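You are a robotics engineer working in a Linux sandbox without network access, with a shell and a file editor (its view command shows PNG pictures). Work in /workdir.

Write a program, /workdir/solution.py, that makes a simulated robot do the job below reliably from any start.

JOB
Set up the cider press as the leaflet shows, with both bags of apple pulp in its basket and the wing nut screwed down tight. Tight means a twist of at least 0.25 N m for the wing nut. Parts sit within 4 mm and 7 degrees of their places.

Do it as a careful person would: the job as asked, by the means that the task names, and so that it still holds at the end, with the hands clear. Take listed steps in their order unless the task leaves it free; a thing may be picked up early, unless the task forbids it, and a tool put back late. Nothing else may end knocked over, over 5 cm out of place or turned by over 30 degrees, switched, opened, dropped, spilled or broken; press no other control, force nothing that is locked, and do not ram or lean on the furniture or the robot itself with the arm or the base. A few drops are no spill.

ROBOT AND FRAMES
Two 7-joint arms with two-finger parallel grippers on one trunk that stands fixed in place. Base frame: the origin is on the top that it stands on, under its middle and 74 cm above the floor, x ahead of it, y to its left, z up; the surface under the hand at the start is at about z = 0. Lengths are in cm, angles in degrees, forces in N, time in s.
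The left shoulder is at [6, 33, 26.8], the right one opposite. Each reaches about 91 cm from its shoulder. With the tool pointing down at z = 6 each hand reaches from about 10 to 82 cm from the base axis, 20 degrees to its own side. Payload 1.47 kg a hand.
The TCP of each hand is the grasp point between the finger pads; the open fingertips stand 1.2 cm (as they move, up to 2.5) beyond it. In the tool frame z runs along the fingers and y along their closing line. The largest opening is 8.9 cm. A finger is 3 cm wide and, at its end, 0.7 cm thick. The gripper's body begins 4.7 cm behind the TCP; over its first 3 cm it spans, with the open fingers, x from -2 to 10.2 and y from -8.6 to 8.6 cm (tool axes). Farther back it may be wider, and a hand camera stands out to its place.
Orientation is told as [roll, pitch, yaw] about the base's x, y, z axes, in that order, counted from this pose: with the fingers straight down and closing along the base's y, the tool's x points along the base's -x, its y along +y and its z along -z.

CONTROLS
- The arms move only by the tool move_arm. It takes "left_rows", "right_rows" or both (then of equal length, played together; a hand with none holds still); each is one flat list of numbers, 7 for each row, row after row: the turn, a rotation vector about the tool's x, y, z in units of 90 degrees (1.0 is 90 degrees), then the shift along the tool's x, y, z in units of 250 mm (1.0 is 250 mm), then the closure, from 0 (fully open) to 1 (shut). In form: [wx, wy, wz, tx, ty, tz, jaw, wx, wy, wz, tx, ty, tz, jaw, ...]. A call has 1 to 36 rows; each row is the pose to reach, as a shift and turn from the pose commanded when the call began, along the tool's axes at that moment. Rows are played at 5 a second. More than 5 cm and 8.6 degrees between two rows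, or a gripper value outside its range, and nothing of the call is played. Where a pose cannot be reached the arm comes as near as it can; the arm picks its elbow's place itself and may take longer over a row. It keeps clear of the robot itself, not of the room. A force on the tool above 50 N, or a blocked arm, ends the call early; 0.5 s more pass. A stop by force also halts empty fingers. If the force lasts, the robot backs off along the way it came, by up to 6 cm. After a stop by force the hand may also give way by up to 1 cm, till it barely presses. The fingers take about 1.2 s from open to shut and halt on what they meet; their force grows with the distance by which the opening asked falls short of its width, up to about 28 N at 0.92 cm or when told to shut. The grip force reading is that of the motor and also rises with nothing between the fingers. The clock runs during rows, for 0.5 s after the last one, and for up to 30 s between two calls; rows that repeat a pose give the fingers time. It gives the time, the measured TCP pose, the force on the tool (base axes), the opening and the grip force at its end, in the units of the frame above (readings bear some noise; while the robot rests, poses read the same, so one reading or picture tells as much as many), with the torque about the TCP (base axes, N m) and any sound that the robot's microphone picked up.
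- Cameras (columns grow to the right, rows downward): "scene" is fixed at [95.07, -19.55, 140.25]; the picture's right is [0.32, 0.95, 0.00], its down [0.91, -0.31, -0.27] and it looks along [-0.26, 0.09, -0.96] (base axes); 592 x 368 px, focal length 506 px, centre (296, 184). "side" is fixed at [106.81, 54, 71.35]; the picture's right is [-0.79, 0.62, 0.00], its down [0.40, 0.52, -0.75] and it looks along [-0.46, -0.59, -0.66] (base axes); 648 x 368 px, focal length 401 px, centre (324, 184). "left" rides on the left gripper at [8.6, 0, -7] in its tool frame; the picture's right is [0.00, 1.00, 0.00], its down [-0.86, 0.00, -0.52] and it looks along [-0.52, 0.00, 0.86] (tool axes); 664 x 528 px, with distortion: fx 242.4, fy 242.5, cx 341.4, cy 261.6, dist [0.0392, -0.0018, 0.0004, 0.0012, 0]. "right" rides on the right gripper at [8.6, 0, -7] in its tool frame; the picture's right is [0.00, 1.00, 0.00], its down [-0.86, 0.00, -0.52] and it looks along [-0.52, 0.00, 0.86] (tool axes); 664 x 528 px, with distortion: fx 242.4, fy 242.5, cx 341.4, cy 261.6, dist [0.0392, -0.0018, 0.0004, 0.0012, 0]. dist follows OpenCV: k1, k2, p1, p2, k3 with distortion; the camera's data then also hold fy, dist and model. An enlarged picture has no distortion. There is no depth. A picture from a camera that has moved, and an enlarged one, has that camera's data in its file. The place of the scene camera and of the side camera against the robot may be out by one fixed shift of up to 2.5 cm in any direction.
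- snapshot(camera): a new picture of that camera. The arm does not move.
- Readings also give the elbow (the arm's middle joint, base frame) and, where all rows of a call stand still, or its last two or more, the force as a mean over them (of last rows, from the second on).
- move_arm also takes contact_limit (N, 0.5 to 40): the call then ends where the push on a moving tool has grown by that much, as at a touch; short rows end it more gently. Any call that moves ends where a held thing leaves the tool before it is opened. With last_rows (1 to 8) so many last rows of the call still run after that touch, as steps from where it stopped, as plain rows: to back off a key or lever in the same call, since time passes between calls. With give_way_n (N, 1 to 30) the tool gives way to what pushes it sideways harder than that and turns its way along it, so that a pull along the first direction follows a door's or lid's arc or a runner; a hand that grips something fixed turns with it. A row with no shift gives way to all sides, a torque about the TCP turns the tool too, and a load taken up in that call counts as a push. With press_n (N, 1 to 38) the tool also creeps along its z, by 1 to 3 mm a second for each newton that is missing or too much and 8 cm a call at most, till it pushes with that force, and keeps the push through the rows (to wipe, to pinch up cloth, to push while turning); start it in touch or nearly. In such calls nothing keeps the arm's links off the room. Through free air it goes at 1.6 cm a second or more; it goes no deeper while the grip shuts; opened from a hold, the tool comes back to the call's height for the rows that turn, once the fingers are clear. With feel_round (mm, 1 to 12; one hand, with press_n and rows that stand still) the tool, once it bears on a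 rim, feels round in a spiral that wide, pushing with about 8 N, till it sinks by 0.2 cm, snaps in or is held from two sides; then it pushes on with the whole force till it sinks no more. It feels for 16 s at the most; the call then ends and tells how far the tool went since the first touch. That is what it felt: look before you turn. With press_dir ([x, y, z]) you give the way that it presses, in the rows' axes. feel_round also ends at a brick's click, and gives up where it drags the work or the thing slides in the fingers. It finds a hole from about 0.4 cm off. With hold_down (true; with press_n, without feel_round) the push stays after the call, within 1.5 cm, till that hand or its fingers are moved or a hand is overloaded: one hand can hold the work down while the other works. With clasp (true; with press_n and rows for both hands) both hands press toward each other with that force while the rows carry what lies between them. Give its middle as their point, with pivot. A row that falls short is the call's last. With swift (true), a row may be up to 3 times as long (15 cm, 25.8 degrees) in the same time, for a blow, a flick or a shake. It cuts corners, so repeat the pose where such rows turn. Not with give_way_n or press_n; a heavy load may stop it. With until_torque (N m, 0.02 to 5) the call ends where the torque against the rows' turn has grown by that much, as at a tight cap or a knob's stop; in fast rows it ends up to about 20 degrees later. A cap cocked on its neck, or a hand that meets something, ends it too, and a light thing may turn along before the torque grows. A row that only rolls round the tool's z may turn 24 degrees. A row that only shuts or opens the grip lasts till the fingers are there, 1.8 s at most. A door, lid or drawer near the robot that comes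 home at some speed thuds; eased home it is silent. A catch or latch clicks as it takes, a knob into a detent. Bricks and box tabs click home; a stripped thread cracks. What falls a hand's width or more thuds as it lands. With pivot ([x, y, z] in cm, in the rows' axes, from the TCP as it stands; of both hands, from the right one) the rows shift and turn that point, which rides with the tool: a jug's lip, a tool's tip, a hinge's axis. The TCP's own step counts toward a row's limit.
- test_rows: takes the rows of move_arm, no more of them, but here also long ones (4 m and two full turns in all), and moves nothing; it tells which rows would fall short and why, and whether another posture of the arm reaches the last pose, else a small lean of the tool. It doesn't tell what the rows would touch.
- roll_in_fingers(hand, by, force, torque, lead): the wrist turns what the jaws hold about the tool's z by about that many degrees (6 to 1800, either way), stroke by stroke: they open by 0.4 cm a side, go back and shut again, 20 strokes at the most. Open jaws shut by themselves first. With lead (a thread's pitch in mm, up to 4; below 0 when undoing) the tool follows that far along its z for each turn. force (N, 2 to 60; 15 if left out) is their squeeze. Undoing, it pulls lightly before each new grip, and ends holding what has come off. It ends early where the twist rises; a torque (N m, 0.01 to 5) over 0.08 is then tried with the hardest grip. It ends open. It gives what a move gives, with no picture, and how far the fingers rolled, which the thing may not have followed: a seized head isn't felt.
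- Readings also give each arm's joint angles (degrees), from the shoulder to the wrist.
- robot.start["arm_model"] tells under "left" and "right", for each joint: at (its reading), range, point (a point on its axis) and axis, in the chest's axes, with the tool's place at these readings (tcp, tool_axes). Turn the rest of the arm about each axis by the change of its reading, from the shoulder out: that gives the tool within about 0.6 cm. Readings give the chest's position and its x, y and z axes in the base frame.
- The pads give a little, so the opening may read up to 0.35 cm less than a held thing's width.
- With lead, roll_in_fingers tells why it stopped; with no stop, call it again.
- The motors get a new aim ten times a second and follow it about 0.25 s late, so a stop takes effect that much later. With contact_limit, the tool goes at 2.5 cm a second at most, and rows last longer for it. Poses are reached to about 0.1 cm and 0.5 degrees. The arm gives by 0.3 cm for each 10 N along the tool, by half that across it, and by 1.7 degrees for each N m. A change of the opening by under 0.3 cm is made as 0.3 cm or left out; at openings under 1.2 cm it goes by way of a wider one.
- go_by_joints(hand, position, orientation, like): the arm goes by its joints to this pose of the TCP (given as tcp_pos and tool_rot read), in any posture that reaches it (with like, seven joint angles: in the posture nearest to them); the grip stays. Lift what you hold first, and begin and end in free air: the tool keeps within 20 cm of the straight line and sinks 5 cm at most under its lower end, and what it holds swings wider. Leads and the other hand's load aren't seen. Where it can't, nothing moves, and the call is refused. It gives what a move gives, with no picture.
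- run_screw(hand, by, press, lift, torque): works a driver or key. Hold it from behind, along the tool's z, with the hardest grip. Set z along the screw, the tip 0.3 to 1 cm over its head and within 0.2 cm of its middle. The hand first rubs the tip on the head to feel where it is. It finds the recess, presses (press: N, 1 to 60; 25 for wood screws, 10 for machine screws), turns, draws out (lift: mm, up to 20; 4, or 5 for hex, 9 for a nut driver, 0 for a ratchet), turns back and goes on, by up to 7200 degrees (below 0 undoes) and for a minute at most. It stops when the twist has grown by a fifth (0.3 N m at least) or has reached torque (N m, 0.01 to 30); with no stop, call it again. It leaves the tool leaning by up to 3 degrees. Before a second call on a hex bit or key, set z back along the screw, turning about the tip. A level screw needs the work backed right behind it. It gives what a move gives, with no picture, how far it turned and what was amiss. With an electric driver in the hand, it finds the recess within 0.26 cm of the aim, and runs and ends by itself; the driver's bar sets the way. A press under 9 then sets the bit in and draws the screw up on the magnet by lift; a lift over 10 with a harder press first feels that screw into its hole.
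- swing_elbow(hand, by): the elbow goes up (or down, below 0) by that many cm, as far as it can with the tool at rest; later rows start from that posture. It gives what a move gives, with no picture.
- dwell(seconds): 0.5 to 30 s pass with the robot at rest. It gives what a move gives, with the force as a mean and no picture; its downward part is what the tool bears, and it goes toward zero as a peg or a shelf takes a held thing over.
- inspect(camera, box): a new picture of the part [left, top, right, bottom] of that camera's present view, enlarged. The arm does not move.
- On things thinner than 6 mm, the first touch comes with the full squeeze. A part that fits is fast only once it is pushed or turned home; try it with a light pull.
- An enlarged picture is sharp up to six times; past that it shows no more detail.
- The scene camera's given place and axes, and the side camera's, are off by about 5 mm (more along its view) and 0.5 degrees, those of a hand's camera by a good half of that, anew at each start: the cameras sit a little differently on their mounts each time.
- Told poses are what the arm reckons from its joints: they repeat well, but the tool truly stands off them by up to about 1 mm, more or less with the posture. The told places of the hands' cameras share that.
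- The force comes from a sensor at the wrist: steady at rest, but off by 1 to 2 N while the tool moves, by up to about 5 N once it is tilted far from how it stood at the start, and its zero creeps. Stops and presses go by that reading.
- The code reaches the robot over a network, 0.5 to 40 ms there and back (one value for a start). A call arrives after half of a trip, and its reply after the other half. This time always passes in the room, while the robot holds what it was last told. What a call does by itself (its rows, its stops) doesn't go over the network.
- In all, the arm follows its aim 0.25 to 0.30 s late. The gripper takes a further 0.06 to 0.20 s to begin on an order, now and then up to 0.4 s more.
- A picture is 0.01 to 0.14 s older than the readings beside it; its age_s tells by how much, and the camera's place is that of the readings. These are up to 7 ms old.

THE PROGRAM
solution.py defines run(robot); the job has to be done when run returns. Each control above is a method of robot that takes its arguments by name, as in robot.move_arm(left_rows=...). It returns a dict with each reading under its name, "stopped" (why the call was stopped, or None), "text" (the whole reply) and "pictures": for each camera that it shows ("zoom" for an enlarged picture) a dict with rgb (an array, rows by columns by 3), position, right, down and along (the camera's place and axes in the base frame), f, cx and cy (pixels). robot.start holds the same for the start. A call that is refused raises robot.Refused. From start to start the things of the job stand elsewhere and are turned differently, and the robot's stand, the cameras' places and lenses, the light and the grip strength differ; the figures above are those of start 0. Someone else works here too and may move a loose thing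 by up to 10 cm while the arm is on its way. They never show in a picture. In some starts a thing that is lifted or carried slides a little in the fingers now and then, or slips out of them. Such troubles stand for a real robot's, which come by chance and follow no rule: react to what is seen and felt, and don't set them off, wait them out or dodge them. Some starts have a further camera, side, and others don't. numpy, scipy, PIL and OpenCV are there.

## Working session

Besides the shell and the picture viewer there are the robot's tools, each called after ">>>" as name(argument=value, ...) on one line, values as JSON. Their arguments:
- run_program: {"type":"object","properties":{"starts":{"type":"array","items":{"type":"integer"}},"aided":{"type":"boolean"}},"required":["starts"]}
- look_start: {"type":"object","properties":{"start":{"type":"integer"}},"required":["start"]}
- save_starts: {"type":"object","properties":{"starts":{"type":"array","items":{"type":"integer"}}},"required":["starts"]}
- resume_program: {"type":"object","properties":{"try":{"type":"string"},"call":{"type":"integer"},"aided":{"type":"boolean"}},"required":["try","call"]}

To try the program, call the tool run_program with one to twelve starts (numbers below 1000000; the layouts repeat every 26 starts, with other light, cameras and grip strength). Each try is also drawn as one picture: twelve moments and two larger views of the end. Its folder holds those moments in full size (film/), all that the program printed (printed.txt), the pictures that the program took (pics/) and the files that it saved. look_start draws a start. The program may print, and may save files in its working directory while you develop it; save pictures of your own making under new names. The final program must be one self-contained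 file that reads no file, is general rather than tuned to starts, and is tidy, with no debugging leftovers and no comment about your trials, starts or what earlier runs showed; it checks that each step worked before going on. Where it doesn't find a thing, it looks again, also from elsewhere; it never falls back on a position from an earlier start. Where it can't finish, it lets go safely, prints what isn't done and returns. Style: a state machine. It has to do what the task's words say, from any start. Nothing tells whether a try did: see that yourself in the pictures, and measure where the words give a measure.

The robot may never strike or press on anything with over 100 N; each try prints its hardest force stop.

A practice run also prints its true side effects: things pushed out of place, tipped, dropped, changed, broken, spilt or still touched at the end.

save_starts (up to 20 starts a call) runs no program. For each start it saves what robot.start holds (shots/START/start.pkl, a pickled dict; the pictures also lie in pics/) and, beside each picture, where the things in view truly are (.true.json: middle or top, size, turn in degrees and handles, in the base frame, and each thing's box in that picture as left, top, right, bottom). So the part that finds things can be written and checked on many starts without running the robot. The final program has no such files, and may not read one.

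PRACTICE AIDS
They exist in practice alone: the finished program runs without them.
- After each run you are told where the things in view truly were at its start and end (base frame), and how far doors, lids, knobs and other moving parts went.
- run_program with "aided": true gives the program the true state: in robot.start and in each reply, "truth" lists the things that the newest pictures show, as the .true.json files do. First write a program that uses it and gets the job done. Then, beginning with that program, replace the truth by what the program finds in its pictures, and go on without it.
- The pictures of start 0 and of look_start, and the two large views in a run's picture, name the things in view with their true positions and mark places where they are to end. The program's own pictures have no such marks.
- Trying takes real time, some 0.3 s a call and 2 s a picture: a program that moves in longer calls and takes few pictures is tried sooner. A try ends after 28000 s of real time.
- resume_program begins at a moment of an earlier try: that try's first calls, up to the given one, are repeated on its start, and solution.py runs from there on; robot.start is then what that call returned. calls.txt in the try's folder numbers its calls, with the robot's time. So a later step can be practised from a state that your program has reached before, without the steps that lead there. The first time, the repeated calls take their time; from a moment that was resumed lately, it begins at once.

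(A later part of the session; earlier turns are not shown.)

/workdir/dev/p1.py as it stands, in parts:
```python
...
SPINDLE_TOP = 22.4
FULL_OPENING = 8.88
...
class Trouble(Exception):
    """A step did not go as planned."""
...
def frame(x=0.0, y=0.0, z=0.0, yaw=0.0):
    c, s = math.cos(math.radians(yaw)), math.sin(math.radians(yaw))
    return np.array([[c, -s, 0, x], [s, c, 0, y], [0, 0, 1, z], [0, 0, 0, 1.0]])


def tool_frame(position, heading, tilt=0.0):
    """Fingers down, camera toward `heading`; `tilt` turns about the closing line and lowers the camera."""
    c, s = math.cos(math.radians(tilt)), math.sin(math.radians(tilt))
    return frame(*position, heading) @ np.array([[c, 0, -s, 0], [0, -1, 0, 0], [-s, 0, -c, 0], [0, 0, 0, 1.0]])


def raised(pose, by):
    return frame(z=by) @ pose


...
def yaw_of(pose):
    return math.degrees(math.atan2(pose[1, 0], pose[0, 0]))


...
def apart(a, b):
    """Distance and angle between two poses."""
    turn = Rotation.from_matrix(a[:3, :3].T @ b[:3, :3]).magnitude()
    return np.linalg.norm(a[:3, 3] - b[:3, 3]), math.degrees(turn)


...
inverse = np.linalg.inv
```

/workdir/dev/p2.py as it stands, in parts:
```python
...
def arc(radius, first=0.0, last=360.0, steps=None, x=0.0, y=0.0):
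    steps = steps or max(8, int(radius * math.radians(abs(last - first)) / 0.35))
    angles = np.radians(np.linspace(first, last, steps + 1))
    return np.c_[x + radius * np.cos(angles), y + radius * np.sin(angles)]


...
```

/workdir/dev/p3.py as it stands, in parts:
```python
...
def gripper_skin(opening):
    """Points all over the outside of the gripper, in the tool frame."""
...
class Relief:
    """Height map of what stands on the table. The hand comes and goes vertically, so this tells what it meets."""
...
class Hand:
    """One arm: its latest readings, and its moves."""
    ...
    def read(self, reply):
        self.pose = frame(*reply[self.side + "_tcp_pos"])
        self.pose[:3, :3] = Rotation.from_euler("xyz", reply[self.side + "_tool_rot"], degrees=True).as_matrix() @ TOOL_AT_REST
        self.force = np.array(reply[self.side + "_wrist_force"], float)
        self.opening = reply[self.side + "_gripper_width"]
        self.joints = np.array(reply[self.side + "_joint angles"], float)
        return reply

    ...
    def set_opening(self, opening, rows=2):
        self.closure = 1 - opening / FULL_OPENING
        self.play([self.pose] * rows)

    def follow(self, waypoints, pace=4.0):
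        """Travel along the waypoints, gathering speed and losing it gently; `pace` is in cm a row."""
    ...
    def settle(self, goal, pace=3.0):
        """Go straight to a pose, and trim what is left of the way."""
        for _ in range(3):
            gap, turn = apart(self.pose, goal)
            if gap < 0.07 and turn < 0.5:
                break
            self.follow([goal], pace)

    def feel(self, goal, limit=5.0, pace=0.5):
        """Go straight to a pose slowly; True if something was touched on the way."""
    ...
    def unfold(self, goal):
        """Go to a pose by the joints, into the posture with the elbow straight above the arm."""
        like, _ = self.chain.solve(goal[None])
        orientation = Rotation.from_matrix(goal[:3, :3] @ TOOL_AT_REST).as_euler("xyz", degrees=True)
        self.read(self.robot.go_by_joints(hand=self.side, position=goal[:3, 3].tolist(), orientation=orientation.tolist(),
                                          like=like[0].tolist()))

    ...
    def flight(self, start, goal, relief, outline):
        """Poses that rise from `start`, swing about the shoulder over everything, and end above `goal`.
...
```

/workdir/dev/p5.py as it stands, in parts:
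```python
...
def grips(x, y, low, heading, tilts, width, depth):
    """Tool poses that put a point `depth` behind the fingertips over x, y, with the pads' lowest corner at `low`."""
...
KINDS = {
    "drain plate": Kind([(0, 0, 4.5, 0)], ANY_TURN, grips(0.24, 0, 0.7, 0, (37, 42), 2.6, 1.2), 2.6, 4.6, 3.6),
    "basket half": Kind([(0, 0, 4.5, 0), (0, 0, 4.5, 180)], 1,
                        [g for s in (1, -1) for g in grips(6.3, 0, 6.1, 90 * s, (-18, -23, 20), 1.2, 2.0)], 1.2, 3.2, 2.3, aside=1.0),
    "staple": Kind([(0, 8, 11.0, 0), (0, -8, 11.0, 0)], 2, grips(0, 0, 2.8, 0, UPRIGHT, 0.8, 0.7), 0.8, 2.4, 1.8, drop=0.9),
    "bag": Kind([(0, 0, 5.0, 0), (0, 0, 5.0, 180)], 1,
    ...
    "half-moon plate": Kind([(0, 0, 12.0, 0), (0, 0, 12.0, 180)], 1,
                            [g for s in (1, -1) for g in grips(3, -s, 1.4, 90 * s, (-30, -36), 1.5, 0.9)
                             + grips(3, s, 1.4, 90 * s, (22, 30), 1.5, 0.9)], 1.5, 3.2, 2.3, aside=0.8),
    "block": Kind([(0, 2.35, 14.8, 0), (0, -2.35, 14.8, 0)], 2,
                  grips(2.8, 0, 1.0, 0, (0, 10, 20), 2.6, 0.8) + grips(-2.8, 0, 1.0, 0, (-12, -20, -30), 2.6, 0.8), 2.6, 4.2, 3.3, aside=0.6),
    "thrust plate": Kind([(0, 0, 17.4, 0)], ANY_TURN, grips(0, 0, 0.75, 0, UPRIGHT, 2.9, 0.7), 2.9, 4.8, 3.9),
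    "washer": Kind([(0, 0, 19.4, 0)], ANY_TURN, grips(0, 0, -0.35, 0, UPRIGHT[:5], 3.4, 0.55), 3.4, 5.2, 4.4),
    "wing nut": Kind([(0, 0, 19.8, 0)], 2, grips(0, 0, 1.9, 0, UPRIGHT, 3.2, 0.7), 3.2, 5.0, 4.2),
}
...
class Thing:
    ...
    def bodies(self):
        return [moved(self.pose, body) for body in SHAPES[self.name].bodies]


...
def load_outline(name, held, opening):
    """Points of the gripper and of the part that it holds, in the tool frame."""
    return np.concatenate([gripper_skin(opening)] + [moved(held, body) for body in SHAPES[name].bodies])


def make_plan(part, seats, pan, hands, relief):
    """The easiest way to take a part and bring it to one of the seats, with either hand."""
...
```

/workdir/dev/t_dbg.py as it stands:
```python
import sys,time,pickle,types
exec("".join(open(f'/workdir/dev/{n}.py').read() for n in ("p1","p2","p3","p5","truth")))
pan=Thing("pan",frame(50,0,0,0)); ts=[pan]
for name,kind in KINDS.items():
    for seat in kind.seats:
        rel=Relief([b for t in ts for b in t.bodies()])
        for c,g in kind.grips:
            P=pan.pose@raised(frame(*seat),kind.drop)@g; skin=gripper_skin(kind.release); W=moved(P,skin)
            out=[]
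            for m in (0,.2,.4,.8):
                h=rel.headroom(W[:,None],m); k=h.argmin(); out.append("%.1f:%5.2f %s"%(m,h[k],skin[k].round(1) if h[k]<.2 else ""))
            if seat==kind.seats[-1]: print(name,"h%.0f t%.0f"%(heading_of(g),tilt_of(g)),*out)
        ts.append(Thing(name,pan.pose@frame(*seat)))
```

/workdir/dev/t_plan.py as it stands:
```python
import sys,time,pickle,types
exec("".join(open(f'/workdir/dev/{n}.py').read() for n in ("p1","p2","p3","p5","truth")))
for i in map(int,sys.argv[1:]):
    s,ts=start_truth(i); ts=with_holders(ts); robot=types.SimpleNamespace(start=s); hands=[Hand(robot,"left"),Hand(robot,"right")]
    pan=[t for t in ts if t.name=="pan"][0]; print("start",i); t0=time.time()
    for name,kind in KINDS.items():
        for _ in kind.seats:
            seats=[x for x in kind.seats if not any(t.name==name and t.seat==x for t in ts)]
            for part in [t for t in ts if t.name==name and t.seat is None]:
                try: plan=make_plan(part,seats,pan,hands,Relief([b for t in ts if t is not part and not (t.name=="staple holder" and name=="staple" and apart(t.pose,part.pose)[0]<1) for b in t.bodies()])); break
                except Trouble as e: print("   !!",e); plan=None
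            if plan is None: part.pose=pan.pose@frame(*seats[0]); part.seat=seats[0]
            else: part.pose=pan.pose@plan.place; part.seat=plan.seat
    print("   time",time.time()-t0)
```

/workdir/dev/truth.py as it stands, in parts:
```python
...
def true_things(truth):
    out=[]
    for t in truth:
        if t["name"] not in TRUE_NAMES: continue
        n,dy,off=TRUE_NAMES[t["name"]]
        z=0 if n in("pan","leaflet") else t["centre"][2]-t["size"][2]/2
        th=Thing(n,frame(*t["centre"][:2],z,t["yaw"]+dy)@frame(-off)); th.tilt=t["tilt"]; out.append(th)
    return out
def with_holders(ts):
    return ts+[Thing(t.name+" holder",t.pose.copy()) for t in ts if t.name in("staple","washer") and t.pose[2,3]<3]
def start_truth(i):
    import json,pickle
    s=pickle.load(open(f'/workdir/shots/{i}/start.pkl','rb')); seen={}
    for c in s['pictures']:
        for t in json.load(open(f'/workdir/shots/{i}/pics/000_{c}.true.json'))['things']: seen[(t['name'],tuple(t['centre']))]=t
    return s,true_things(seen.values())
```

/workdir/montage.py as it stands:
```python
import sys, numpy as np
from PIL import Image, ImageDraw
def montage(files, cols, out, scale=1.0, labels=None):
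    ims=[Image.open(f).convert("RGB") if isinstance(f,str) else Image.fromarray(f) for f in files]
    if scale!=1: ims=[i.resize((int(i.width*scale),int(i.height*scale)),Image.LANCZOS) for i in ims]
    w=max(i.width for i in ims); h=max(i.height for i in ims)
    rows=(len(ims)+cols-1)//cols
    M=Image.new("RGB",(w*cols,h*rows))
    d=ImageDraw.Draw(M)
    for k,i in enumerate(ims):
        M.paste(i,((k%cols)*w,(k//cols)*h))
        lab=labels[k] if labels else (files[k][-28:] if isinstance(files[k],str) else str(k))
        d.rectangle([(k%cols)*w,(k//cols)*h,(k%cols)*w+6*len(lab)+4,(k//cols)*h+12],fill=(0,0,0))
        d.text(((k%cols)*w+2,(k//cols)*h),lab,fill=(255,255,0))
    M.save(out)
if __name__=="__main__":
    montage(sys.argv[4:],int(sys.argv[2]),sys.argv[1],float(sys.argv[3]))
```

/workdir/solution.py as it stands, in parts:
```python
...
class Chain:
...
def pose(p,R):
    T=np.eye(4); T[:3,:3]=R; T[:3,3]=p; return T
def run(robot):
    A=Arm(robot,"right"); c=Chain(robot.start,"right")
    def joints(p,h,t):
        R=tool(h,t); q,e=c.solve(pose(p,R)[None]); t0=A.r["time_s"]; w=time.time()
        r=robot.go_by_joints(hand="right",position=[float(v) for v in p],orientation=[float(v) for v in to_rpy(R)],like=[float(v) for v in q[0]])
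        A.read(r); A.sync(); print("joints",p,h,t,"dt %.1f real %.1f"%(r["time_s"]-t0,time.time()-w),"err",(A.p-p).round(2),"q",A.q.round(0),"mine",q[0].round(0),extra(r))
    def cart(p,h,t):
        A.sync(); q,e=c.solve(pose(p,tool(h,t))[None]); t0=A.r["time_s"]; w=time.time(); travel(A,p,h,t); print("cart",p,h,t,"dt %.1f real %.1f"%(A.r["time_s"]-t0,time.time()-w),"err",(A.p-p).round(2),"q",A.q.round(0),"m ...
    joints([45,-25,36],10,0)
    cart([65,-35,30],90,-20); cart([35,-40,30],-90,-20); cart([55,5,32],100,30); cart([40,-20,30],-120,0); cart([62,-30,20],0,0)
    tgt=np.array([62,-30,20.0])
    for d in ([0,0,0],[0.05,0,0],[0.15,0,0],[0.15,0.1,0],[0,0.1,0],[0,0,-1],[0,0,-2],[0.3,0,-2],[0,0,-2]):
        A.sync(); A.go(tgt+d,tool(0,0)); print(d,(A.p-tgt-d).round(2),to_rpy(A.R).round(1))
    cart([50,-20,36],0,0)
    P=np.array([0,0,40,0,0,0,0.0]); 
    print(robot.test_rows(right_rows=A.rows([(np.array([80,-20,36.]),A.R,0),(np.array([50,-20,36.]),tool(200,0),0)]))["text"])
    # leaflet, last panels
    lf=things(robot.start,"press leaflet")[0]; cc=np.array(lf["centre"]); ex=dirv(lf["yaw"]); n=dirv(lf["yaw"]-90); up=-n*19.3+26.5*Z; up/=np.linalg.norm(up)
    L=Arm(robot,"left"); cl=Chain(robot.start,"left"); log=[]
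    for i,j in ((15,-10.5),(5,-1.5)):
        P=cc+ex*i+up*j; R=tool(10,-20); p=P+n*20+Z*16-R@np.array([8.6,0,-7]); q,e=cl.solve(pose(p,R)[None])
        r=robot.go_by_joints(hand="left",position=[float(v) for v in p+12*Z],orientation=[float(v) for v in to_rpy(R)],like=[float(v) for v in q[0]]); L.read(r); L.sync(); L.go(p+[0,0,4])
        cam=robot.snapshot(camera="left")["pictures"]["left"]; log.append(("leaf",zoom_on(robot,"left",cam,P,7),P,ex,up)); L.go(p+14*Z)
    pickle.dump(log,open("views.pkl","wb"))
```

```bash
cd /workdir && python3 - <<'E'
import re
s=open('dev/p5.py').read()
s=s.replace("(-18, -23, 20)","(-22, 22)")
s=s.replace('''[g for s in (1, -1) for g in grips(3, -s, 1.4, 90 * s, (-30, -36), 1.5, 0.9)
                             + grips(3, s, 1.4, 90 * s, (22, 30), 1.5, 0.9)], 1.5, 3.2, 2.3, aside=0.8),''','''[g for s in (1, -1) for g in grips(3, 2.1 * s, 1.4, 90 * s, (15, 25), 1.5, 0.8)
                             + grips(3, -2.1 * s, 1.4, 90 * s, (-22, -32), 1.5, 0.8)], 1.5, 3.2, 2.2, drop=1.3),''')
s=s.replace("[(0, 2.35, 14.8, 0), (0, -2.35, 14.8, 0)]","[(0, 2.4, 14.8, 0), (0, -2.4, 14.8, 0)]").replace("2.6, 4.2, 3.3, aside","2.6, 4.2, 3.2, aside")
open('dev/p5.py','w').write(s)
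E
python3 dev/t_dbg.py | cut -c1-170 | grep -E "moon|basket"; python3 dev/t_plan.py 10 11
cat > dev/x1.py <<'E'
import pickle
LOG=[]
def run(robot):
    hands=[Hand(robot,"left"),Hand(robot,"right")]
    def keep(tag,r,key,h=None):
        LOG.append(dict(tag=tag,cam=r["pictures"][key],truth=r["truth"],tool=None if h is None else h.pose.copy(),opening=None if h is None else h.opening)); return r
    def own(h,tag): return keep(tag,robot.snapshot(camera=h.side),h.side,h)
    def zoom(name,P,rad,tag):
        cam=CAMS[name]; d=np.array(P)-cam["position"]; z=d@cam["along"]; u=cam["cx"]+cam["f"]*(d@cam["right"])/z; v=cam["cy"]+cam["f"]*(d@cam["down"])/z; r=rad*cam["f"]/z
        H,W=cam["rgb"].shape[:2]; box=[int(max(0,u-r*W/H)),int(max(0,v-r)),int(min(W,u+r*W/H)),int(min(H,v+r))]
        return keep(tag,robot.inspect(camera=name,box=box),"zoom")
    CAMS={n:robot.snapshot(camera=n)["pictures"][n] for n in ("scene","side")}
    def parkpose(h):
        s=1 if h.side=="left" else -1
        return tool_frame([*h.chain.shoulder[:2]+arc(36,62*s,62*s,1)[0],36],62*s)
    for h in hands:
        h.closure=0; h.follow([raised(h.pose,max(0,38-h.pose[2,3]))]); h.unfold(parkpose(h))
    r=keep("survey",robot.snapshot(camera="scene"),"scene")
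    ts=with_holders(true_things(r["truth"])); pan=[t for t in ts if t.name=="pan"][0]
    for t in ts:
        if t.name in KINDS and t.pose[2,3]>3.5 and np.linalg.norm((t.pose-pan.pose)[:2,3])<9:
            t.seat=min(KINDS[t.name].seats,key=lambda s:apart(pan.pose@frame(*s),t.pose)[0]+(apart(pan.pose@frame(*s),t.pose)[1]/20 if KINDS[t.name].symmetry==1 else 0))
    def report(r,tag):
        T=true_things(r["truth"]); out=[]
        P=([t for t in T if t.name=="pan"]+[pan])[0]
        for t in T:
            rel=inverse(P.pose)@t.pose
            if t.name!="pan" and np.linalg.norm(rel[:2,3])<10: out.append("%s(%.2f %.2f %.1f y%.0f t%d)"%(t.name[:5],*rel[:3,3],yaw_of(rel),t.tilt))
        print("  ",tag,"pan d%.2f"%apart(P.pose,pan.pose)[0]," ".join(out)); return T
    def fly(h,goal,relief,outline,pace=4):
        if abs(h.joints[2])>25: print("   q3",h.joints)
        way=h.flight(h.pose,goal,relief,outline)
        if way is None: raise Trouble("no way")
        h.follow(way+[goal],pace)
    last=None
    try:
      for name,kind in KINDS.items():
        if name in SKIP: continue
        while True:
            seats=[x for x in kind.seats if not any(t.name==name and t.seat==x for t in ts)]
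            if not seats: break
            part=[t for t in ts if t.name==name and t.seat is None][0]
            relief=Relief([b for t in ts if t is not part for b in t.bodies()])
            plan=make_plan(part,seats,pan,hands,relief); h=plan.hand
            full=Relief([b for t in ts for b in t.bodies()])
            if last and last is not h: fly(last,parkpose(last),full,gripper_skin(5.0))
            last=h
            h.closure=1-kind.spread/FULL_OPENING
            fly(h,raised(part.pose@plan.grip,7),full,gripper_skin(kind.spread))
            r=own(h,name+" pre")
            c=[t for t in true_things(r["truth"]) if t.name==name]
            if c:
                c=min(c,key=lambda t:apart(t.pose,part.pose)[0])
                if apart(c.pose,part.pose)[0]>0.3: print("   MOVED",apart(c.pose,part.pose)); part.pose=c.pose; continue
            take=part.pose@plan.grip
            h.settle(raised(take,3.5))
            if h.feel(take): print("   HIT on take",h.pose[:3,3]-take[:3,3])
            h.set_opening(0,1); w=h.opening
            held=inverse(h.pose)@part.pose
            h.follow([raised(h.pose,4)],2); own(h,name+" lifted")
            place=pan.pose@plan.place; out=np.r_[plan.seat[:2],0] if plan.seat[1] else frame(yaw=plan.seat[3])[:3,0]; out=pan.pose[:3,:3]@out/np.linalg.norm(out)
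            top=SPINDLE_TOP+1.2-plan.seat[2] if name!="staple" else 4.5
            put=place@inverse(held); over=frame(*out*kind.aside)@raised(put,top)
            fly(h,over,relief,load_outline(name,held,kind.width),3); h.settle(over)
            print("   w %.2f -> %.2f"%(w,h.opening),"F",h.force); r=own(h,name+" over")
            c=[t for t in true_things(r["truth"]) if t.name==name and apart(t.pose,h.pose@held)[0]<3]
            if c:
                err=(c[0].pose-h.pose@held)[:3,3]; print("   in hand err",err.round(2),"tilt",c[0].tilt)
                if np.linalg.norm(err)>0.3: put=frame(*-err)@put; h.settle(frame(*-err)@over)
            if kind.aside:
                if h.feel(frame(*out*kind.aside)@raised(put,3.0 if name=="basket half" else 0.8)): print("   HIT aside")
                h.settle(raised(put,3.0 if name=="basket half" else 0.8),0.5)
            hit=h.feel(raised(put,kind.drop if kind.drop else -0.5),4)
            print("   down hit",hit,"left",(h.pose-put)[:3,3].round(2),"F",h.force)
            own(h,name+" down")
            if name=="wing nut": zoom("side",pan.pose[:3,3]+[0,0,16],13,name+" down"); return
            h.set_opening(kind.release,3)
            h.follow([raised(h.pose,3)],1.5); h.follow([raised(h.pose,max(2,26-h.pose[2,3]))])
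            part.pose=place; part.seat=plan.seat
            own(h,name+" done"); report(zoom("side",pan.pose[:3,3]+[0,0,13],15,name+" done"),"done")
    finally:
        pickle.dump(LOG,open("views.pkl","wb"))
SKIP=()
E
cat dev/p1.py dev/p2.py dev/p3.py dev/p5.py dev/truth.py dev/x1.py > solution.py
```

```text
basket half h90 t-22 0.0: 5.15  0.2: 4.40  0.4:-4.67 [ 0.7 -6.2 -4.3] 0.8:-5.01 [ 0.7 -5.5 -3.9]
basket half h90 t22 0.0: 5.15  0.2: 4.40  0.4:-3.82 [-2.  -5.2 -4.7] 0.8:-5.01 [-0.7 -5.5 -3.9]
basket half h-90 t-22 0.0: 5.15  0.2: 4.40  0.4:-3.78 [ 2.1  5.2 -4.7] 0.8:-5.01 [ 0.7  5.5 -3.9]
basket half h-90 t22 0.0: 5.15  0.2: 4.40  0.4:-4.67 [-0.7  6.2 -4.3] 0.8:-5.01 [-0.7  5.5 -3.9]
half-moon plate h90 t15 0.0: 1.17  0.2: 0.20  0.4: 0.20  0.8:-6.92 [-1.5 -1.8  2.5]
half-moon plate h90 t25 0.0: 1.11  0.2: 1.11  0.4: 0.20  0.8:-6.43 [-1.5 -1.8  2.5]
half-moon plate h90 t-22 0.0: 1.13  0.2: 1.13  0.4: 0.20  0.8:-6.57 [ 1.5 -1.8  2.5]
half-moon plate h90 t-32 0.0: 1.42  0.2: 1.05  0.4: 0.20  0.8:-6.11 [ 1.5 -1.8  2.5]
half-moon plate h-90 t15 0.0: 1.17  0.2: 0.20  0.4: 0.20  0.8:-6.92 [-1.5  1.8  2.5]
half-moon plate h-90 t25 0.0: 1.11  0.2: 1.11  0.4: 0.20  0.8:-6.43 [-1.5  1.8  2.5]
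half-moon plate h-90 t-22 0.0: 1.13  0.2: 1.13  0.4: 0.20  0.8:-6.57 [1.5 1.8 2.5]
half-moon plate h-90 t-32 0.0: 1.42  0.2: 1.05  0.4: 0.20  0.8:-6.11 [1.5 1.8 2.5]
start 10
   plan drain plate right cost 2.7 take h 123 t 37 put h 167 (0, 0, 4.5, 0)
   plan basket half right cost 6.8 take h 93 t -22 put h 92 (0, 0, 4.5, 180)
   plan basket half right cost 8.2 take h -87 t -22 put h 92 (0, 0, 4.5, 0)
   plan staple right cost 3.3 take h 3 t -0 put h 2 (0, -8, 11.0, 0)
   plan staple right cost 3.9 take h 3 t -0 put h 2 (0, 8, 11.0, 0)
   plan bag left cost 3.8 take h 90 t 10 put h 92 (0, 0, 5.0, 180)
   plan bag left cost 7.4 take h 90 t 10 put h -88 (0, 0, 5.0, 0)
   plan half-moon plate left cost 4.0 take h -90 t 15 put h -88 (0, 0, 12.0, 180)
   plan half-moon plate left cost 5.4 take h 90 t -22 put h -88 (0, 0, 12.0, 0)
   plan block right cost 5.5 take h 3 t -12 put h 2 (0, 2.4, 14.8, 0)
   plan block right cost 7.7 take h 3 t -0 put h 2 (0, -2.4, 14.8, 0)
   plan thrust plate left cost 3.7 take h 90 t -0 put h 32 (0, 0, 17.4, 0)
   plan washer left cost 6.8 take h 15 t -20 put h 17 (0, 0, 19.4, 0)
   plan wing nut left cost 2.7 take h 90 t -0 put h 92 (0, 0, 19.8, 0)
   time 6.018753528594971
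start 11
   plan drain plate right cost 3.1 take h 173 t 37 put h 180 (0, 0, 4.5, 0)
   plan basket half right cost 7.8 take h -52 t -22 put h -45 (0, 0, 4.5, 180)
   plan basket half right cost 9.1 take h -52 t -22 put h 135 (0, 0, 4.5, 0)
   plan staple right cost 7.0 take h -142 t 30 put h -135 (0, -8, 11.0, 0)
   plan staple right cost 5.8 take h 38 t -20 put h 45 (0, 8, 11.0, 0)
   plan bag right cost 4.1 take h 135 t 10 put h 135 (0, 0, 5.0, 180)
   plan bag right cost 5.5 take h 135 t 10 put h -45 (0, 0, 5.0, 0)
   plan half-moon plate right cost 4.7 take h 135 t 15 put h 135 (0, 0, 12.0, 180)
   plan half-moon plate right cost 5.9 take h 135 t -22 put h -45 (0, 0, 12.0, 0)
   plan block right cost 6.1 take h 38 t -12 put h 45 (0, 2.4, 14.8, 0)
   plan block right cost 8.0 take h 38 t -12 put h 45 (0, -2.4, 14.8, 0)
   plan thrust plate left cost 2.7 take h 100 t -0 put h 75 (0, 0, 17.4, 0)
   plan washer left cost 5.7 take h 45 t 20 put h 45 (0, 0, 19.4, 0)
   plan wing nut left cost 4.2 take h -45 t 10 put h -90 (0, 0, 19.8, 0)
   time 5.756285667419434
```

>>> run_program(starts=[10], aided=true)

```text
start 10: the program crashed; ended at 306 s after 206 calls; force stops 0; side effects: press block is still touched; picture: runs/011_start10/film.png
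truly, at the start (base frame, cm): press pan middle [54.5, 1.7, 11.1], turned 92.0 degrees; drain plate middle [40.7, -19.7, 1.6], turned 93.0 degrees; basket half middle [40.6, -35.4, 5.4], turned 93.0 degrees; lock staple middle [62.0, -38.0, 2.7], turned 93.0 degrees; apple pulp bag middle [44.6, 22.0, 3.9], turned 90.0 degrees; half-moon plate middle [44.1, 38.0, 1.8], turned 90.0 degrees; press block middle [56.9, -21.8, 1.7], turned 93.0 degrees; basket half middle [51.1, -34.8, 5.4], turned 93.0 degrees; lock staple middle [61.6, -31.0, 2.7], turned 93.0 degrees; apple pulp bag middle [54.1, 22.0, 3.9], turned 90.0 degrees; half-moon plate middle [53.1, 38.0, 1.8], turned 90.0 degrees; press block middle [56.5, -15.8, 1.7], turned 93.0 degrees; thrust plate middle [64.8, 20.5, 1.4], turned 90.0 degrees; brass washer middle [64.8, 29.5, 1.4], turned 90.0 degrees; wing nut middle [64.5, 39.5, 2.0], turned 90.0 degrees; press leaflet middle [19.9, 5.7, 13.3], turned 87.0 degrees
truly, at the end (base frame, cm): press pan middle [54.5, 1.7, 11.1], turned 92.0 degrees; drain plate middle [54.0, 1.8, 5.7], turned 175.0 degrees; basket half middle [50.5, 1.8, 9.5], turned 91.0 degrees; lock staple middle [54.3, -6.3, 13.4], turned 87.0 degrees; apple pulp bag middle [51.1, 1.7, 10.1], turned 96.0 degrees; half-moon plate middle [50.9, 1.6, 15.0], turned 92.0 degrees; press block middle [54.0, 4.7, 17.9], turned 93.0 degrees; basket half middle [57.7, 1.7, 9.5], turned -89.0 degrees; lock staple middle [53.9, 9.7, 13.4], turned 87.0 degrees; apple pulp bag middle [57.2, 1.8, 10.2], turned -84.0 degrees; half-moon plate middle [56.9, 1.7, 15.2], turned -89.0 degrees; press block middle [56.5, -15.8, 1.7], turned 93.0 degrees; thrust plate middle [64.8, 20.5, 1.4], turned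 90.0 degrees; brass washer middle [64.8, 29.5, 1.4], turned 90.0 degrees; wing nut middle [64.5, 39.5, 2.0], turned 90.0 degrees; press leaflet middle [21.4, 6.5, 13.3], turned 82.0 degrees
.1 -2.9]
   in hand err [-0.08 -0.05 -0.05] tilt 0
   down hit False left [-0.02 -0.02  4.11] F [-0.1  0.  -2.7]
   done pan d0.00 drain(-0.05 0.12 4.5 y173 t0) baske(0.00 0.08 4.5 y179 t0) stapl(-0.03 -7.99 11.3 y-3 t0) bag(-0.01 0.38 6.7 y-175 t8) baske(0.10 0.05 4.5 y-1 t0) stapl(0.13 8.02 11.3 y-3 t0) bag(0.21 -0.25 6.8 y5 t5)
   plan half-moon plate left cost 4.0 take h -90 t 15 put h -88 (0, 0, 12.0, 180)
   q3 [  7.2  50.4  63.7  57.  -49.1 101.6 -32.3]
   q3 [-87.4  38.   93.5 141.  -61.9  64.3 -42.1]
   w 1.60 -> 1.60 F [-0.3 -0.2 -0.3]
   in hand err [-0.09 -0.06  0.01] tilt 0
   down hit True left [-0.08 -0.    1.96] F [-0.2  0.2 -0.4]
   done pan d0.00 drain(-0.05 0.12 4.5 y173 t0) baske(0.00 0.08 4.5 y179 t0) stapl(-0.03 -7.89 11.3 y-4 t0) bag(-0.01 0.38 6.7 y-175 t8) half-(-0.20 -0.07 13.7 y180 t8) baske(0.10 0.05 4.5 y-1 t0) stapl(0.13 8.02 11.3 y-4 t0) bag(0.21 -0.25 6.8 y5 t5)
   plan half-moon plate left cost 5.4 take h 90 t -22 put h -88 (0, 0, 12.0, 0)
   q3 [  2.2  43.3  66.3  71.6 -45.8 101.7 -26.1]
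   q3 [-35.1  19.8  42.7 123.2 -44.7  54.7 126.9]
   w 1.60 -> 1.60 F [ 0.3  0.1 -0.8]
   in hand err [-0.05 -0.08 -0.03] tilt 0
   down hit True left [-0.01 -0.02  1.84] F [ 0.   0.1 -0.7]
   done pan d0.00 drain(-0.05 0.12 4.5 y173 t0) baske(0.00 0.08 4.5 y179 t0) stapl(-0.03 -7.99 11.3 y-4 t0) bag(-0.01 0.38 6.7 y-175 t8) half-(-0.20 -0.07 13.7 y180 t8) baske(0.10 -0.05 4.5 y-1 t0) stapl(0.13 8.02 11.3 y-4 t0) bag(0.21 -0.25 6.8 y5 t5) half-(-0.10 -0.08 13.8 y0 t5)
   plan block right cost 5.5 take h 3 t -12 put h 2 (0, 2.4, 14.8, 0)
   q3 [-38.6  38.   78.4  98.5 -21.8  60.3 -46.9]
   q3 [-17.7  12.7  30.2 134.1 -19.3  23.9  24.6]
   w 2.59 -> 2.59 F [-0.1  0.3 -0.6]
   in hand err [ 0.04  0.02 -0.  ] tilt 0
   HIT aside
Traceback (most recent call last):
  File "solution.py", line 575, in run
    h.settle(raised(put,3.0 if name=="basket half" else 0.8),0.5)
    ~~~~~~~~^^^^^^^^^^^^^^^^^^^^^^^^^^^^^^^^^^^^^^^^^^^^^^^^^^^^^
  File "solution.py", line 334, in settle
    self.follow([goal], pace)
    ~~~~~~~~~~~^^^^^^^^^^^^^^
  File "solution.py", line 323, in follow
    raise Trouble(f"the {self.side} arm fell short by {gap:.1f} cm and {turn:.0f} degrees")
<run_path>.Trouble: the right arm fell short by 1.0 cm and 1 degrees
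```

```bash
cd /workdir && cut -c1-260 runs/011_start10/printed.txt | head -60; cat > dev/sheet.py <<'E'
import pickle,sys,cv2
sys.path.insert(0,"/workdir")
from montage import montage
log=pickle.load(open(sys.argv[1],"rb")); log=[l for l in log if any(k in l["tag"] for k in sys.argv[2].split(","))]
cols=int(sys.argv[3]) if len(sys.argv)>3 else 4
W=1800//cols; H=int(W*.795)
def fit(im):
    w=int(im.shape[1]*H/im.shape[0]); im=cv2.resize(im,(w,H),interpolation=cv2.INTER_AREA); a=max(0,(w-W)//2); return im[:,a:a+W]
montage([fit(l["cam"]["rgb"]) for l in log],cols,"/workdir/v/a.png",1,[l["tag"] for l in log])
E
python3 dev/sheet.py runs/011_start10/views.pkl "bag,moon" 5
```

```text
   plan drain plate right cost 2.7 take h 123 t 37 put h 167 (0, 0, 4.5, 0)
   q3 [-10.7   4.1  50.8 145.  -53.9  53.  -41.4]
   w 2.40 -> 2.40 F [-0.1  0.2 -1.7]
   in hand err [ 0.1  -0.05 -0.56] tilt 0
   down hit True left [-0.02  0.08 -0.  ] F [-0.7 -0.9 -0.5]
   done pan d0.00 drain(0.05 0.11 4.5 y172 t0)
   plan basket half right cost 6.8 take h 93 t -22 put h 92 (0, 0, 4.5, 180)
   q3 [   1.8    1.8   36.   123.8  -35.6   22.8 -130.1]
   w 1.25 -> 1.25 F [ 0.2  0.1 -1.9]
   in hand err [0.05 0.04 0.04] tilt 0
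   down hit True left [ 0.   -0.01  0.83] F [ 0.1  0.1 -1.8]
   done pan d0.00 drain(0.05 0.11 4.5 y172 t0) baske(0.00 0.20 4.5 y-179 t0)
   plan basket half right cost 8.2 take h -87 t -22 put h 92 (0, 0, 4.5, 0)
   q3 [ -0.8   4.9  34.9 111.4  18.9  54.6 -68.1]
   q3 [-43.1   0.7  50.2 134.4 -29.9  50.6 114.3]
   w 1.25 -> 1.25 F [ 0.1  0.  -1.8]
   in hand err [ 0.08 -0.01 -0.02] tilt 0
   down hit True left [ 0.03  0.03 -0.02] F [0.2 0.2 0.1]
   done pan d0.00 drain(-0.05 0.12 4.5 y172 t0) baske(0.00 0.20 4.5 y-179 t0) baske(0.00 -0.01 4.5 y0 t0)
   plan staple right cost 3.3 take h 3 t -0 put h 2 (0, -8, 11.0, 0)
   q3 [-14.7  40.1  59.7  80.5 -16.7  64.5 -52.5]
   q3 [-32.1  29.5  30.9 104.  -18.8  51.6   4.4]
   w 0.80 -> 0.80 F [ 0.3  0.2 -0.6]
   in hand err [ 0.1  -0.04 -0.01] tilt 0
   down hit False left [0.   0.06 0.88] F [ 0.2  0.3 -0.3]
   done pan d0.00 drain(-0.05 0.12 4.5 y172 t0) baske(0.00 0.14 4.5 y180 t0) stapl(0.07 -7.99 11.3 y0 t0) baske(0.00 -0.01 4.5 y0 t0)
   plan staple right cost 3.9 take h 3 t -0 put h 2 (0, 8, 11.0, 0)
   q3 [ -5.2  18.8  40.4  92.7 -12.6  73.1  35.4]
   q3 [-25.8  28.5  31.5 105.6 -18.2  51.   11.2]
   w 0.80 -> 0.80 F [ 0.3  0.2 -0.5]
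   in hand err [0.05 0.01 0.04] tilt 0
   down hit False left [-0.01 -0.    0.85] F [ 0.3  0.2 -0.5]
   done pan d0.00 drain(-0.05 0.12 4.5 y172 t0) baske(0.10 0.14 4.5 y180 t0) stapl(0.07 -7.99 11.3 y0 t0) baske(0.00 -0.01 4.5 y0 t0) stapl(0.03 8.02 11.3 y0 t0)
   plan bag left cost 3.8 take h 90 t 10 put h 92 (0, 0, 5.0, 180)
   q3 [ 21.3  39.9  35.9  61.4 -22.3  84.5  50.5]
   q3 [-38.5  -7.9  45.  141.8  22.2  45.1  80.2]
   w 4.88 -> 4.83 F [-0.1  0.4 -3. ]
   in hand err [0.05 0.01 0.04] tilt 0
   down hit False left [-0.03  0.    4.09] F [ 0.1  0.2 -2.9]
   done pan d0.00 drain(0.05 0.11 4.5 y172 t0) baske(-0.09 0.24 4.5 y180 t0) stapl(-0.03 -7.89 11.3 y-5 t0) bag(-0.01 0.38 6.7 y-175 t10) baske(0.00 -0.01 4.5 y0 t0) stapl(-0.07 8.12 11.3 y-3 t0)
   plan bag left cost 7.4 take h 90 t 10 put h -88 (0, 0, 5.0, 0)
   q3 [-28.8  13.2  62.2 105.3  -3.6  62.8 126. ]
   q3 [-45.6  16.8  52.9 122.7  -4.7  46.   99.5]
   w 4.83 -> 4.83 F [ 0.   0.1 -2.9]
   in hand err [-0.08 -0.05 -0.05] tilt 0
   down hit False left [-0.02 -0.02  4.11] F [-0.1  0.  -2.7]
   done pan d0.00 drain(-0.05 0.12 4.5 y173 t0) baske(0.00 0.08 4.5 y179 t0) stapl(-0.03 -7.99 11.3 y-3 t0) bag(-0.01 0.38 6.7 y-175 t8) baske(0.10 0.05 4.5 y-1 t0) stapl(0.13 8.02 11.3 y-3 t0) bag(0.21 -0.25 6.8 y5 t5)
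   plan half-moon plate left cost 4.0 take h -90 t 15 put h -88 (0, 0, 12.0, 180)
   q3 [  7.2  50.4  63.7  57.  -49.1 101.6 -32.3]
   q3 [-87.4  38.   93.5 141.  -61.9  64.3 -42.1]
   w 1.60 -> 1.60 F [-0.3 -0.2 -0.3]
   in hand err [-0.09 -0.06  0.01] tilt 0
   down hit True left [-0.08 -0.    1.96] F [-0.2  0.2 -0.4]
   done pan d0.00 drain(-0.05 0.12 4.5 y173 t0) baske(0.00 0.08 4.5 y179 t0) stapl(-0.03 -7.89 11.3 y-4 t0) bag(-0.01 0.38 6.7 y-175 t8) half-(-0.20 -0.07 13.7 y180 t8) baske(0.10 0.05 4.5 y-1 t0) stapl(0.13 8.02 11.3 y-4 t0) bag(0.21 -0.25 6.8 y5 t5)
   plan half-moon plate left cost 5.4 take h 90 t -22 put h -88 (0, 0, 12.0, 0)
   q3 [  2.2  43.3  66.3  71.6 -45.8 101.7 -26.1]
   q3 [-35.1  19.8  42.7 123.2 -44.7  54.7 126.9]
   w 1.60 -> 1.60 F [ 0.3  0.1 -0.8]
   in hand err [-0.05 -0.08 -0.03] tilt 0
   down hit True left [-0.01 -0.02  1.84] F [ 0.   0.1 -0.7]
```

View /workdir/v/a.png

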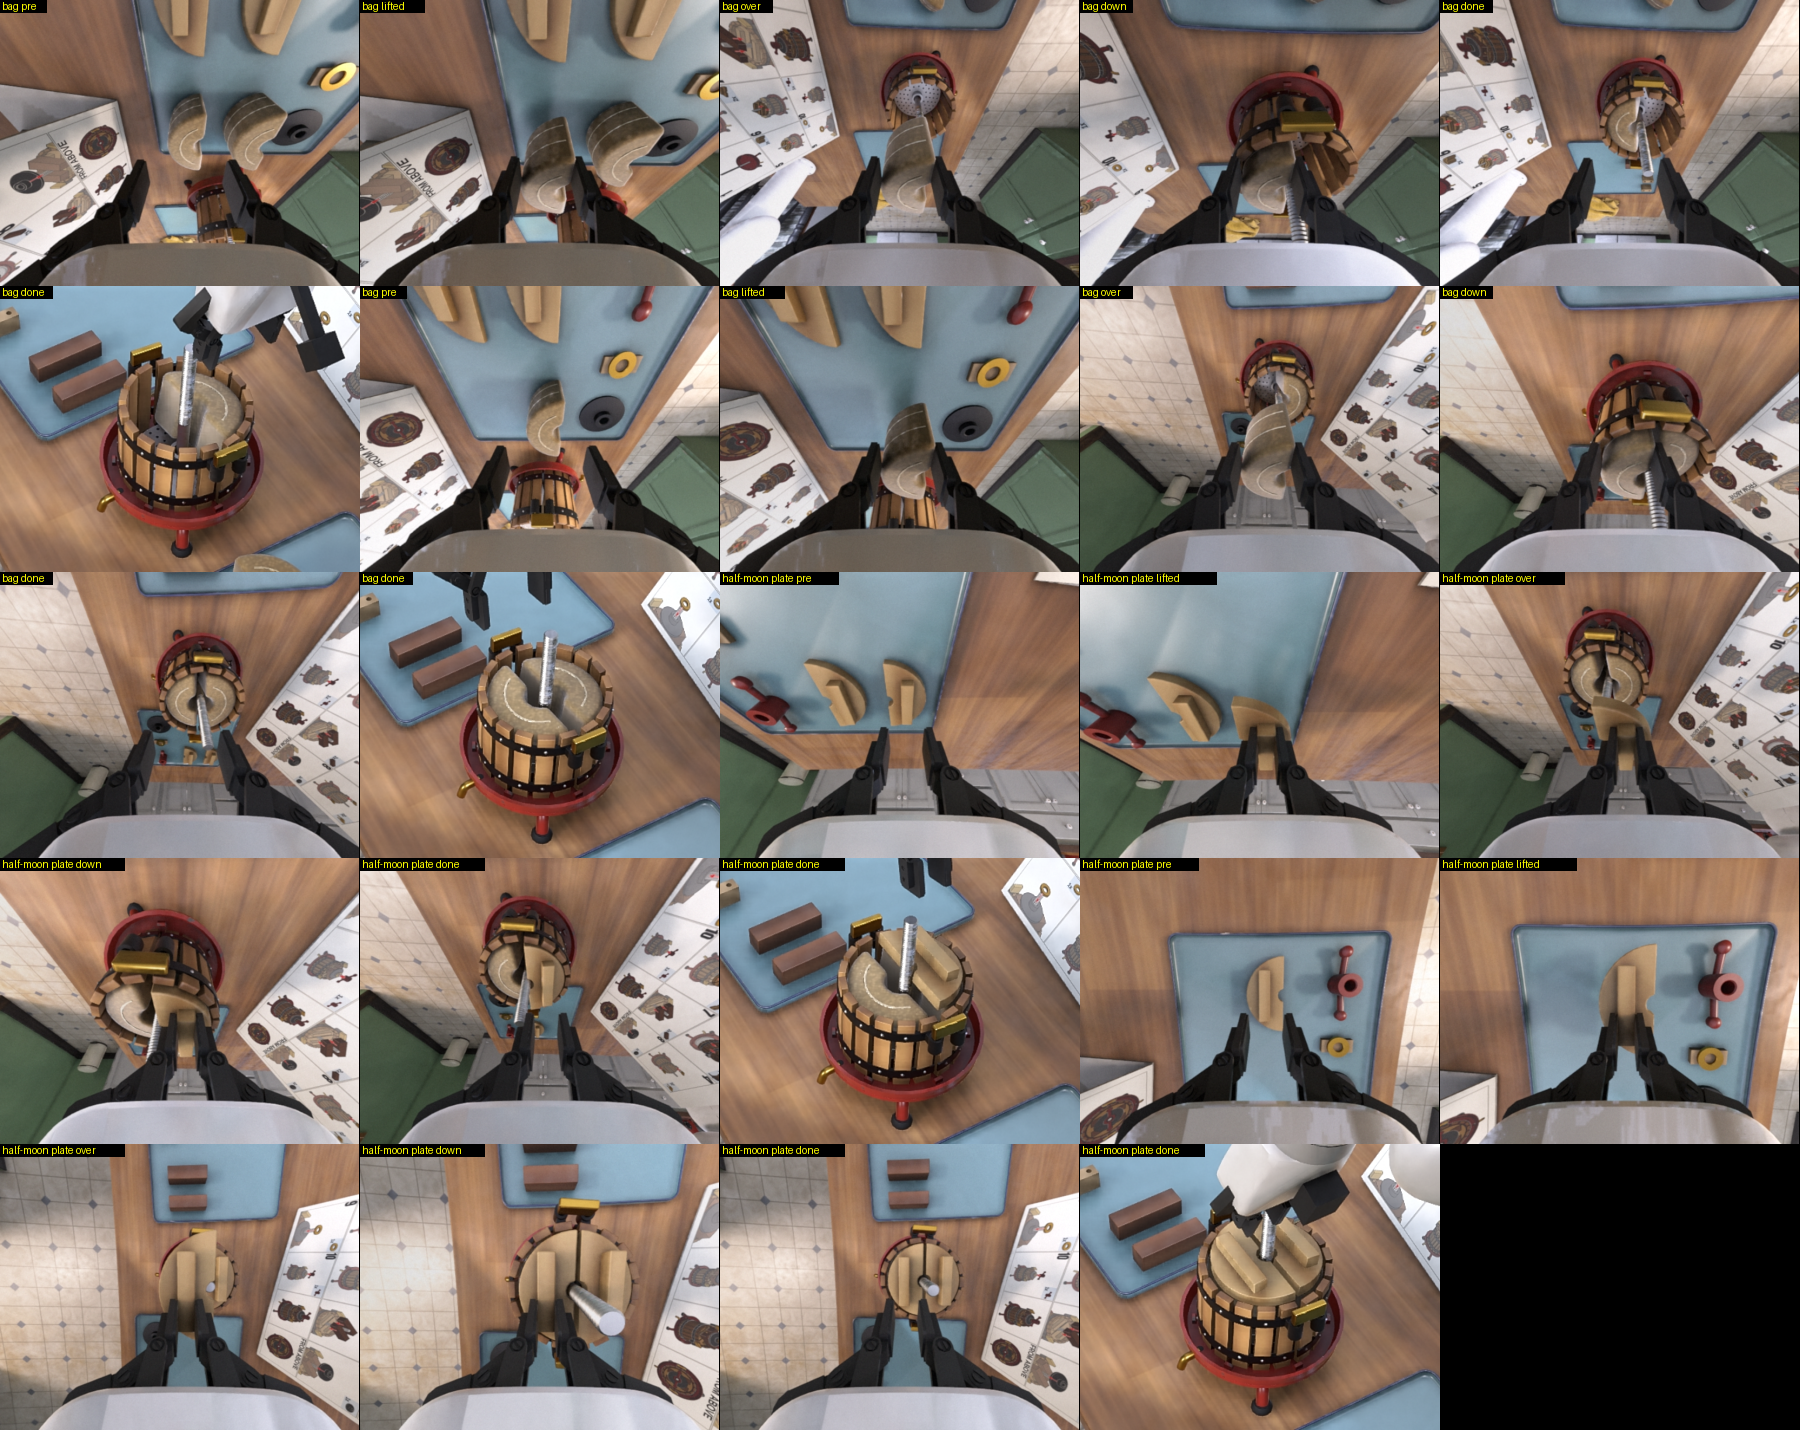

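```bash
cd /workdir && python3 - <<'E'
import pickle
L=pickle.load(open('runs/011_start10/views.pkl','rb'))
last=None
for l in L:
    t=[(t['centre'],t['yaw']) for t in l['truth'] if 'leaflet' in t['name']]
    if t and t!=last: print(l['tag'],t); last=t
E
head -30 runs/011_start10/calls.txt | cut -c1-150; grep -n "" runs/011_start10/calls.txt | sed -n '100,150p' | cut -c1-110
```

```text
drain plate over [([21.3, 6.5, 13.3], 83.0)]
half-moon plate over [([21.4, 6.5, 13.3], 82.0)]
1 0.1 s snapshot
2 0.1 s snapshot
3 0.8 s move_arm
4 4.3 s go_by_joints
5 5.7 s move_arm
6 9.1 s go_by_joints
7 9.1 s snapshot
8 15.8 s move_arm
9 15.8 s snapshot
10 17.1 s move_arm
11 17.9 s move_arm
12 19.9 s move_arm
13 21.2 s move_arm
14 22.6 s move_arm
15 22.6 s snapshot
16 26.2 s move_arm
17 27.0 s move_arm
18 27.7 s move_arm
19 28.5 s move_arm
20 28.5 s snapshot
21 29.3 s move_arm
22 32.6 s move_arm
23 35.8 s move_arm
24 39.3 s move_arm
25 39.3 s snapshot
26 40.9 s move_arm
27 42.3 s move_arm
28 44.0 s move_arm
29 44.0 s snapshot
30 44.0 s inspect
100:100 145.0 s move_arm
101:101 146.3 s move_arm
102:102 147.7 s move_arm
103:103 147.7 s snapshot
104:104 152.5 s move_arm
105:105 153.3 s move_arm
106:106 153.3 s snapshot
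107:107 155.4 s move_arm
108:108 155.4 s snapshot
109:109 156.8 s move_arm
110:110 158.2 s move_arm
111:111 159.6 s move_arm
112:112 159.6 s snapshot
113:113 159.6 s inspect
114:114 166.0 s move_arm
115:115 169.8 s move_arm
116:116 169.8 s snapshot
117:117 171.2 s move_arm
118:118 173.1 s move_arm
119:119 175.0 s move_arm
120:120 176.4 s move_arm
121:121 176.4 s snapshot
122:122 179.8 s move_arm
123:123 180.6 s move_arm
124:124 181.3 s move_arm
125:125 181.3 s snapshot
126:126 183.9 s move_arm
127:127 186.5 s move_arm
128:128 189.0 s move_arm
129:129 189.0 s snapshot
130:130 190.6 s move_arm
131:131 192.0 s move_arm
132:132 193.3 s move_arm
133:133 193.3 s snapshot
134:134 193.4 s inspect
135:135 196.1 s move_arm
136:136 196.1 s snapshot
137:137 197.4 s move_arm
138:138 198.2 s move_arm
139:139 200.2 s move_arm
140:140 202.1 s move_arm
141:141 203.4 s move_arm
142:142 203.5 s snapshot
143:143 210.2 s move_arm
144:144 210.2 s snapshot
145:145 212.8 s move_arm
146:146 215.3 s move_arm
147:147 217.9 s move_arm
148:148 217.9 s snapshot
149:149 219.5 s move_arm
150:150 220.8 s move_arm
```

View /workdir/runs/011_start10/film.png

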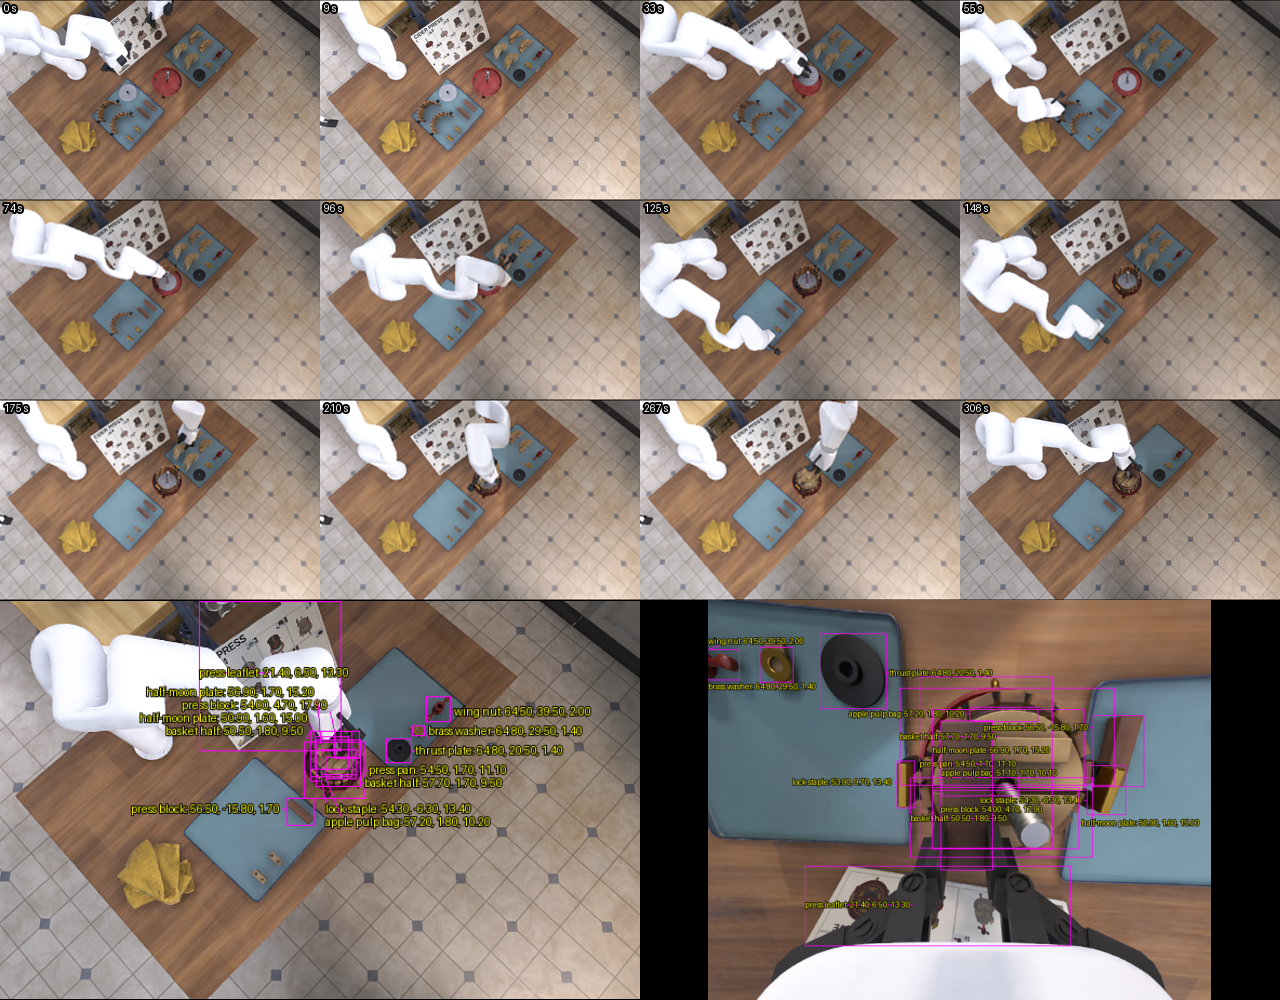

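```bash
cd /workdir && ls runs/011_start10/film runs/011_start10/pics | head -40; python3 - <<'E'
import pickle,sys,numpy as np,cv2
sys.path.insert(0,'.')
from montage import montage
import glob
L=pickle.load(open('runs/011_start10/views.pkl','rb'))
s=pickle.load(open('shots/10/start.pkl','rb'))
a=s['pictures']['scene']['rgb'][:170,150:360]; b=L[0]['cam']['rgb'][:170,150:360]
fs=sorted(glob.glob('runs/011_start10/film/*'))
ims=[a,b]+[cv2.cvtColor(cv2.resize(cv2.imread(f),(592,368)),cv2.COLOR_BGR2RGB)[:170,150:360] for f in fs[:4]]
montage([cv2.resize(i,None,fx=2,fy=2) for i in ims]+[cv2.resize(l['cam']['rgb'],(420,340)) for l in L[1:4]],3,'v/a.png',1,['start','survey']+fs[:4]+[l['tag'] for l in L[1:4]])
E
```

```text
runs/011_start10/film:
00_0s.png
01_9s.png
02_33s.png
03_55s.png
04_74s.png
05_96s.png
06_125s.png
07_148s.png
08_175s.png
09_210s.png
10_267s.png
11_306s.png

runs/011_start10/pics:
000_left.json
000_left.png
000_right.json
000_right.png
000_scene.json
000_scene.png
000_side.json
000_side.png
001_scene.json
001_scene.png
002_side.json
002_side.png
008_scene.json
008_scene.png
011_right.json
011_right.png
018_right.json
018_right.png
024_right.json
024_right.png
031_right.json
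031_right.png
035_right.json
035_right.png
036_zoom.json
```

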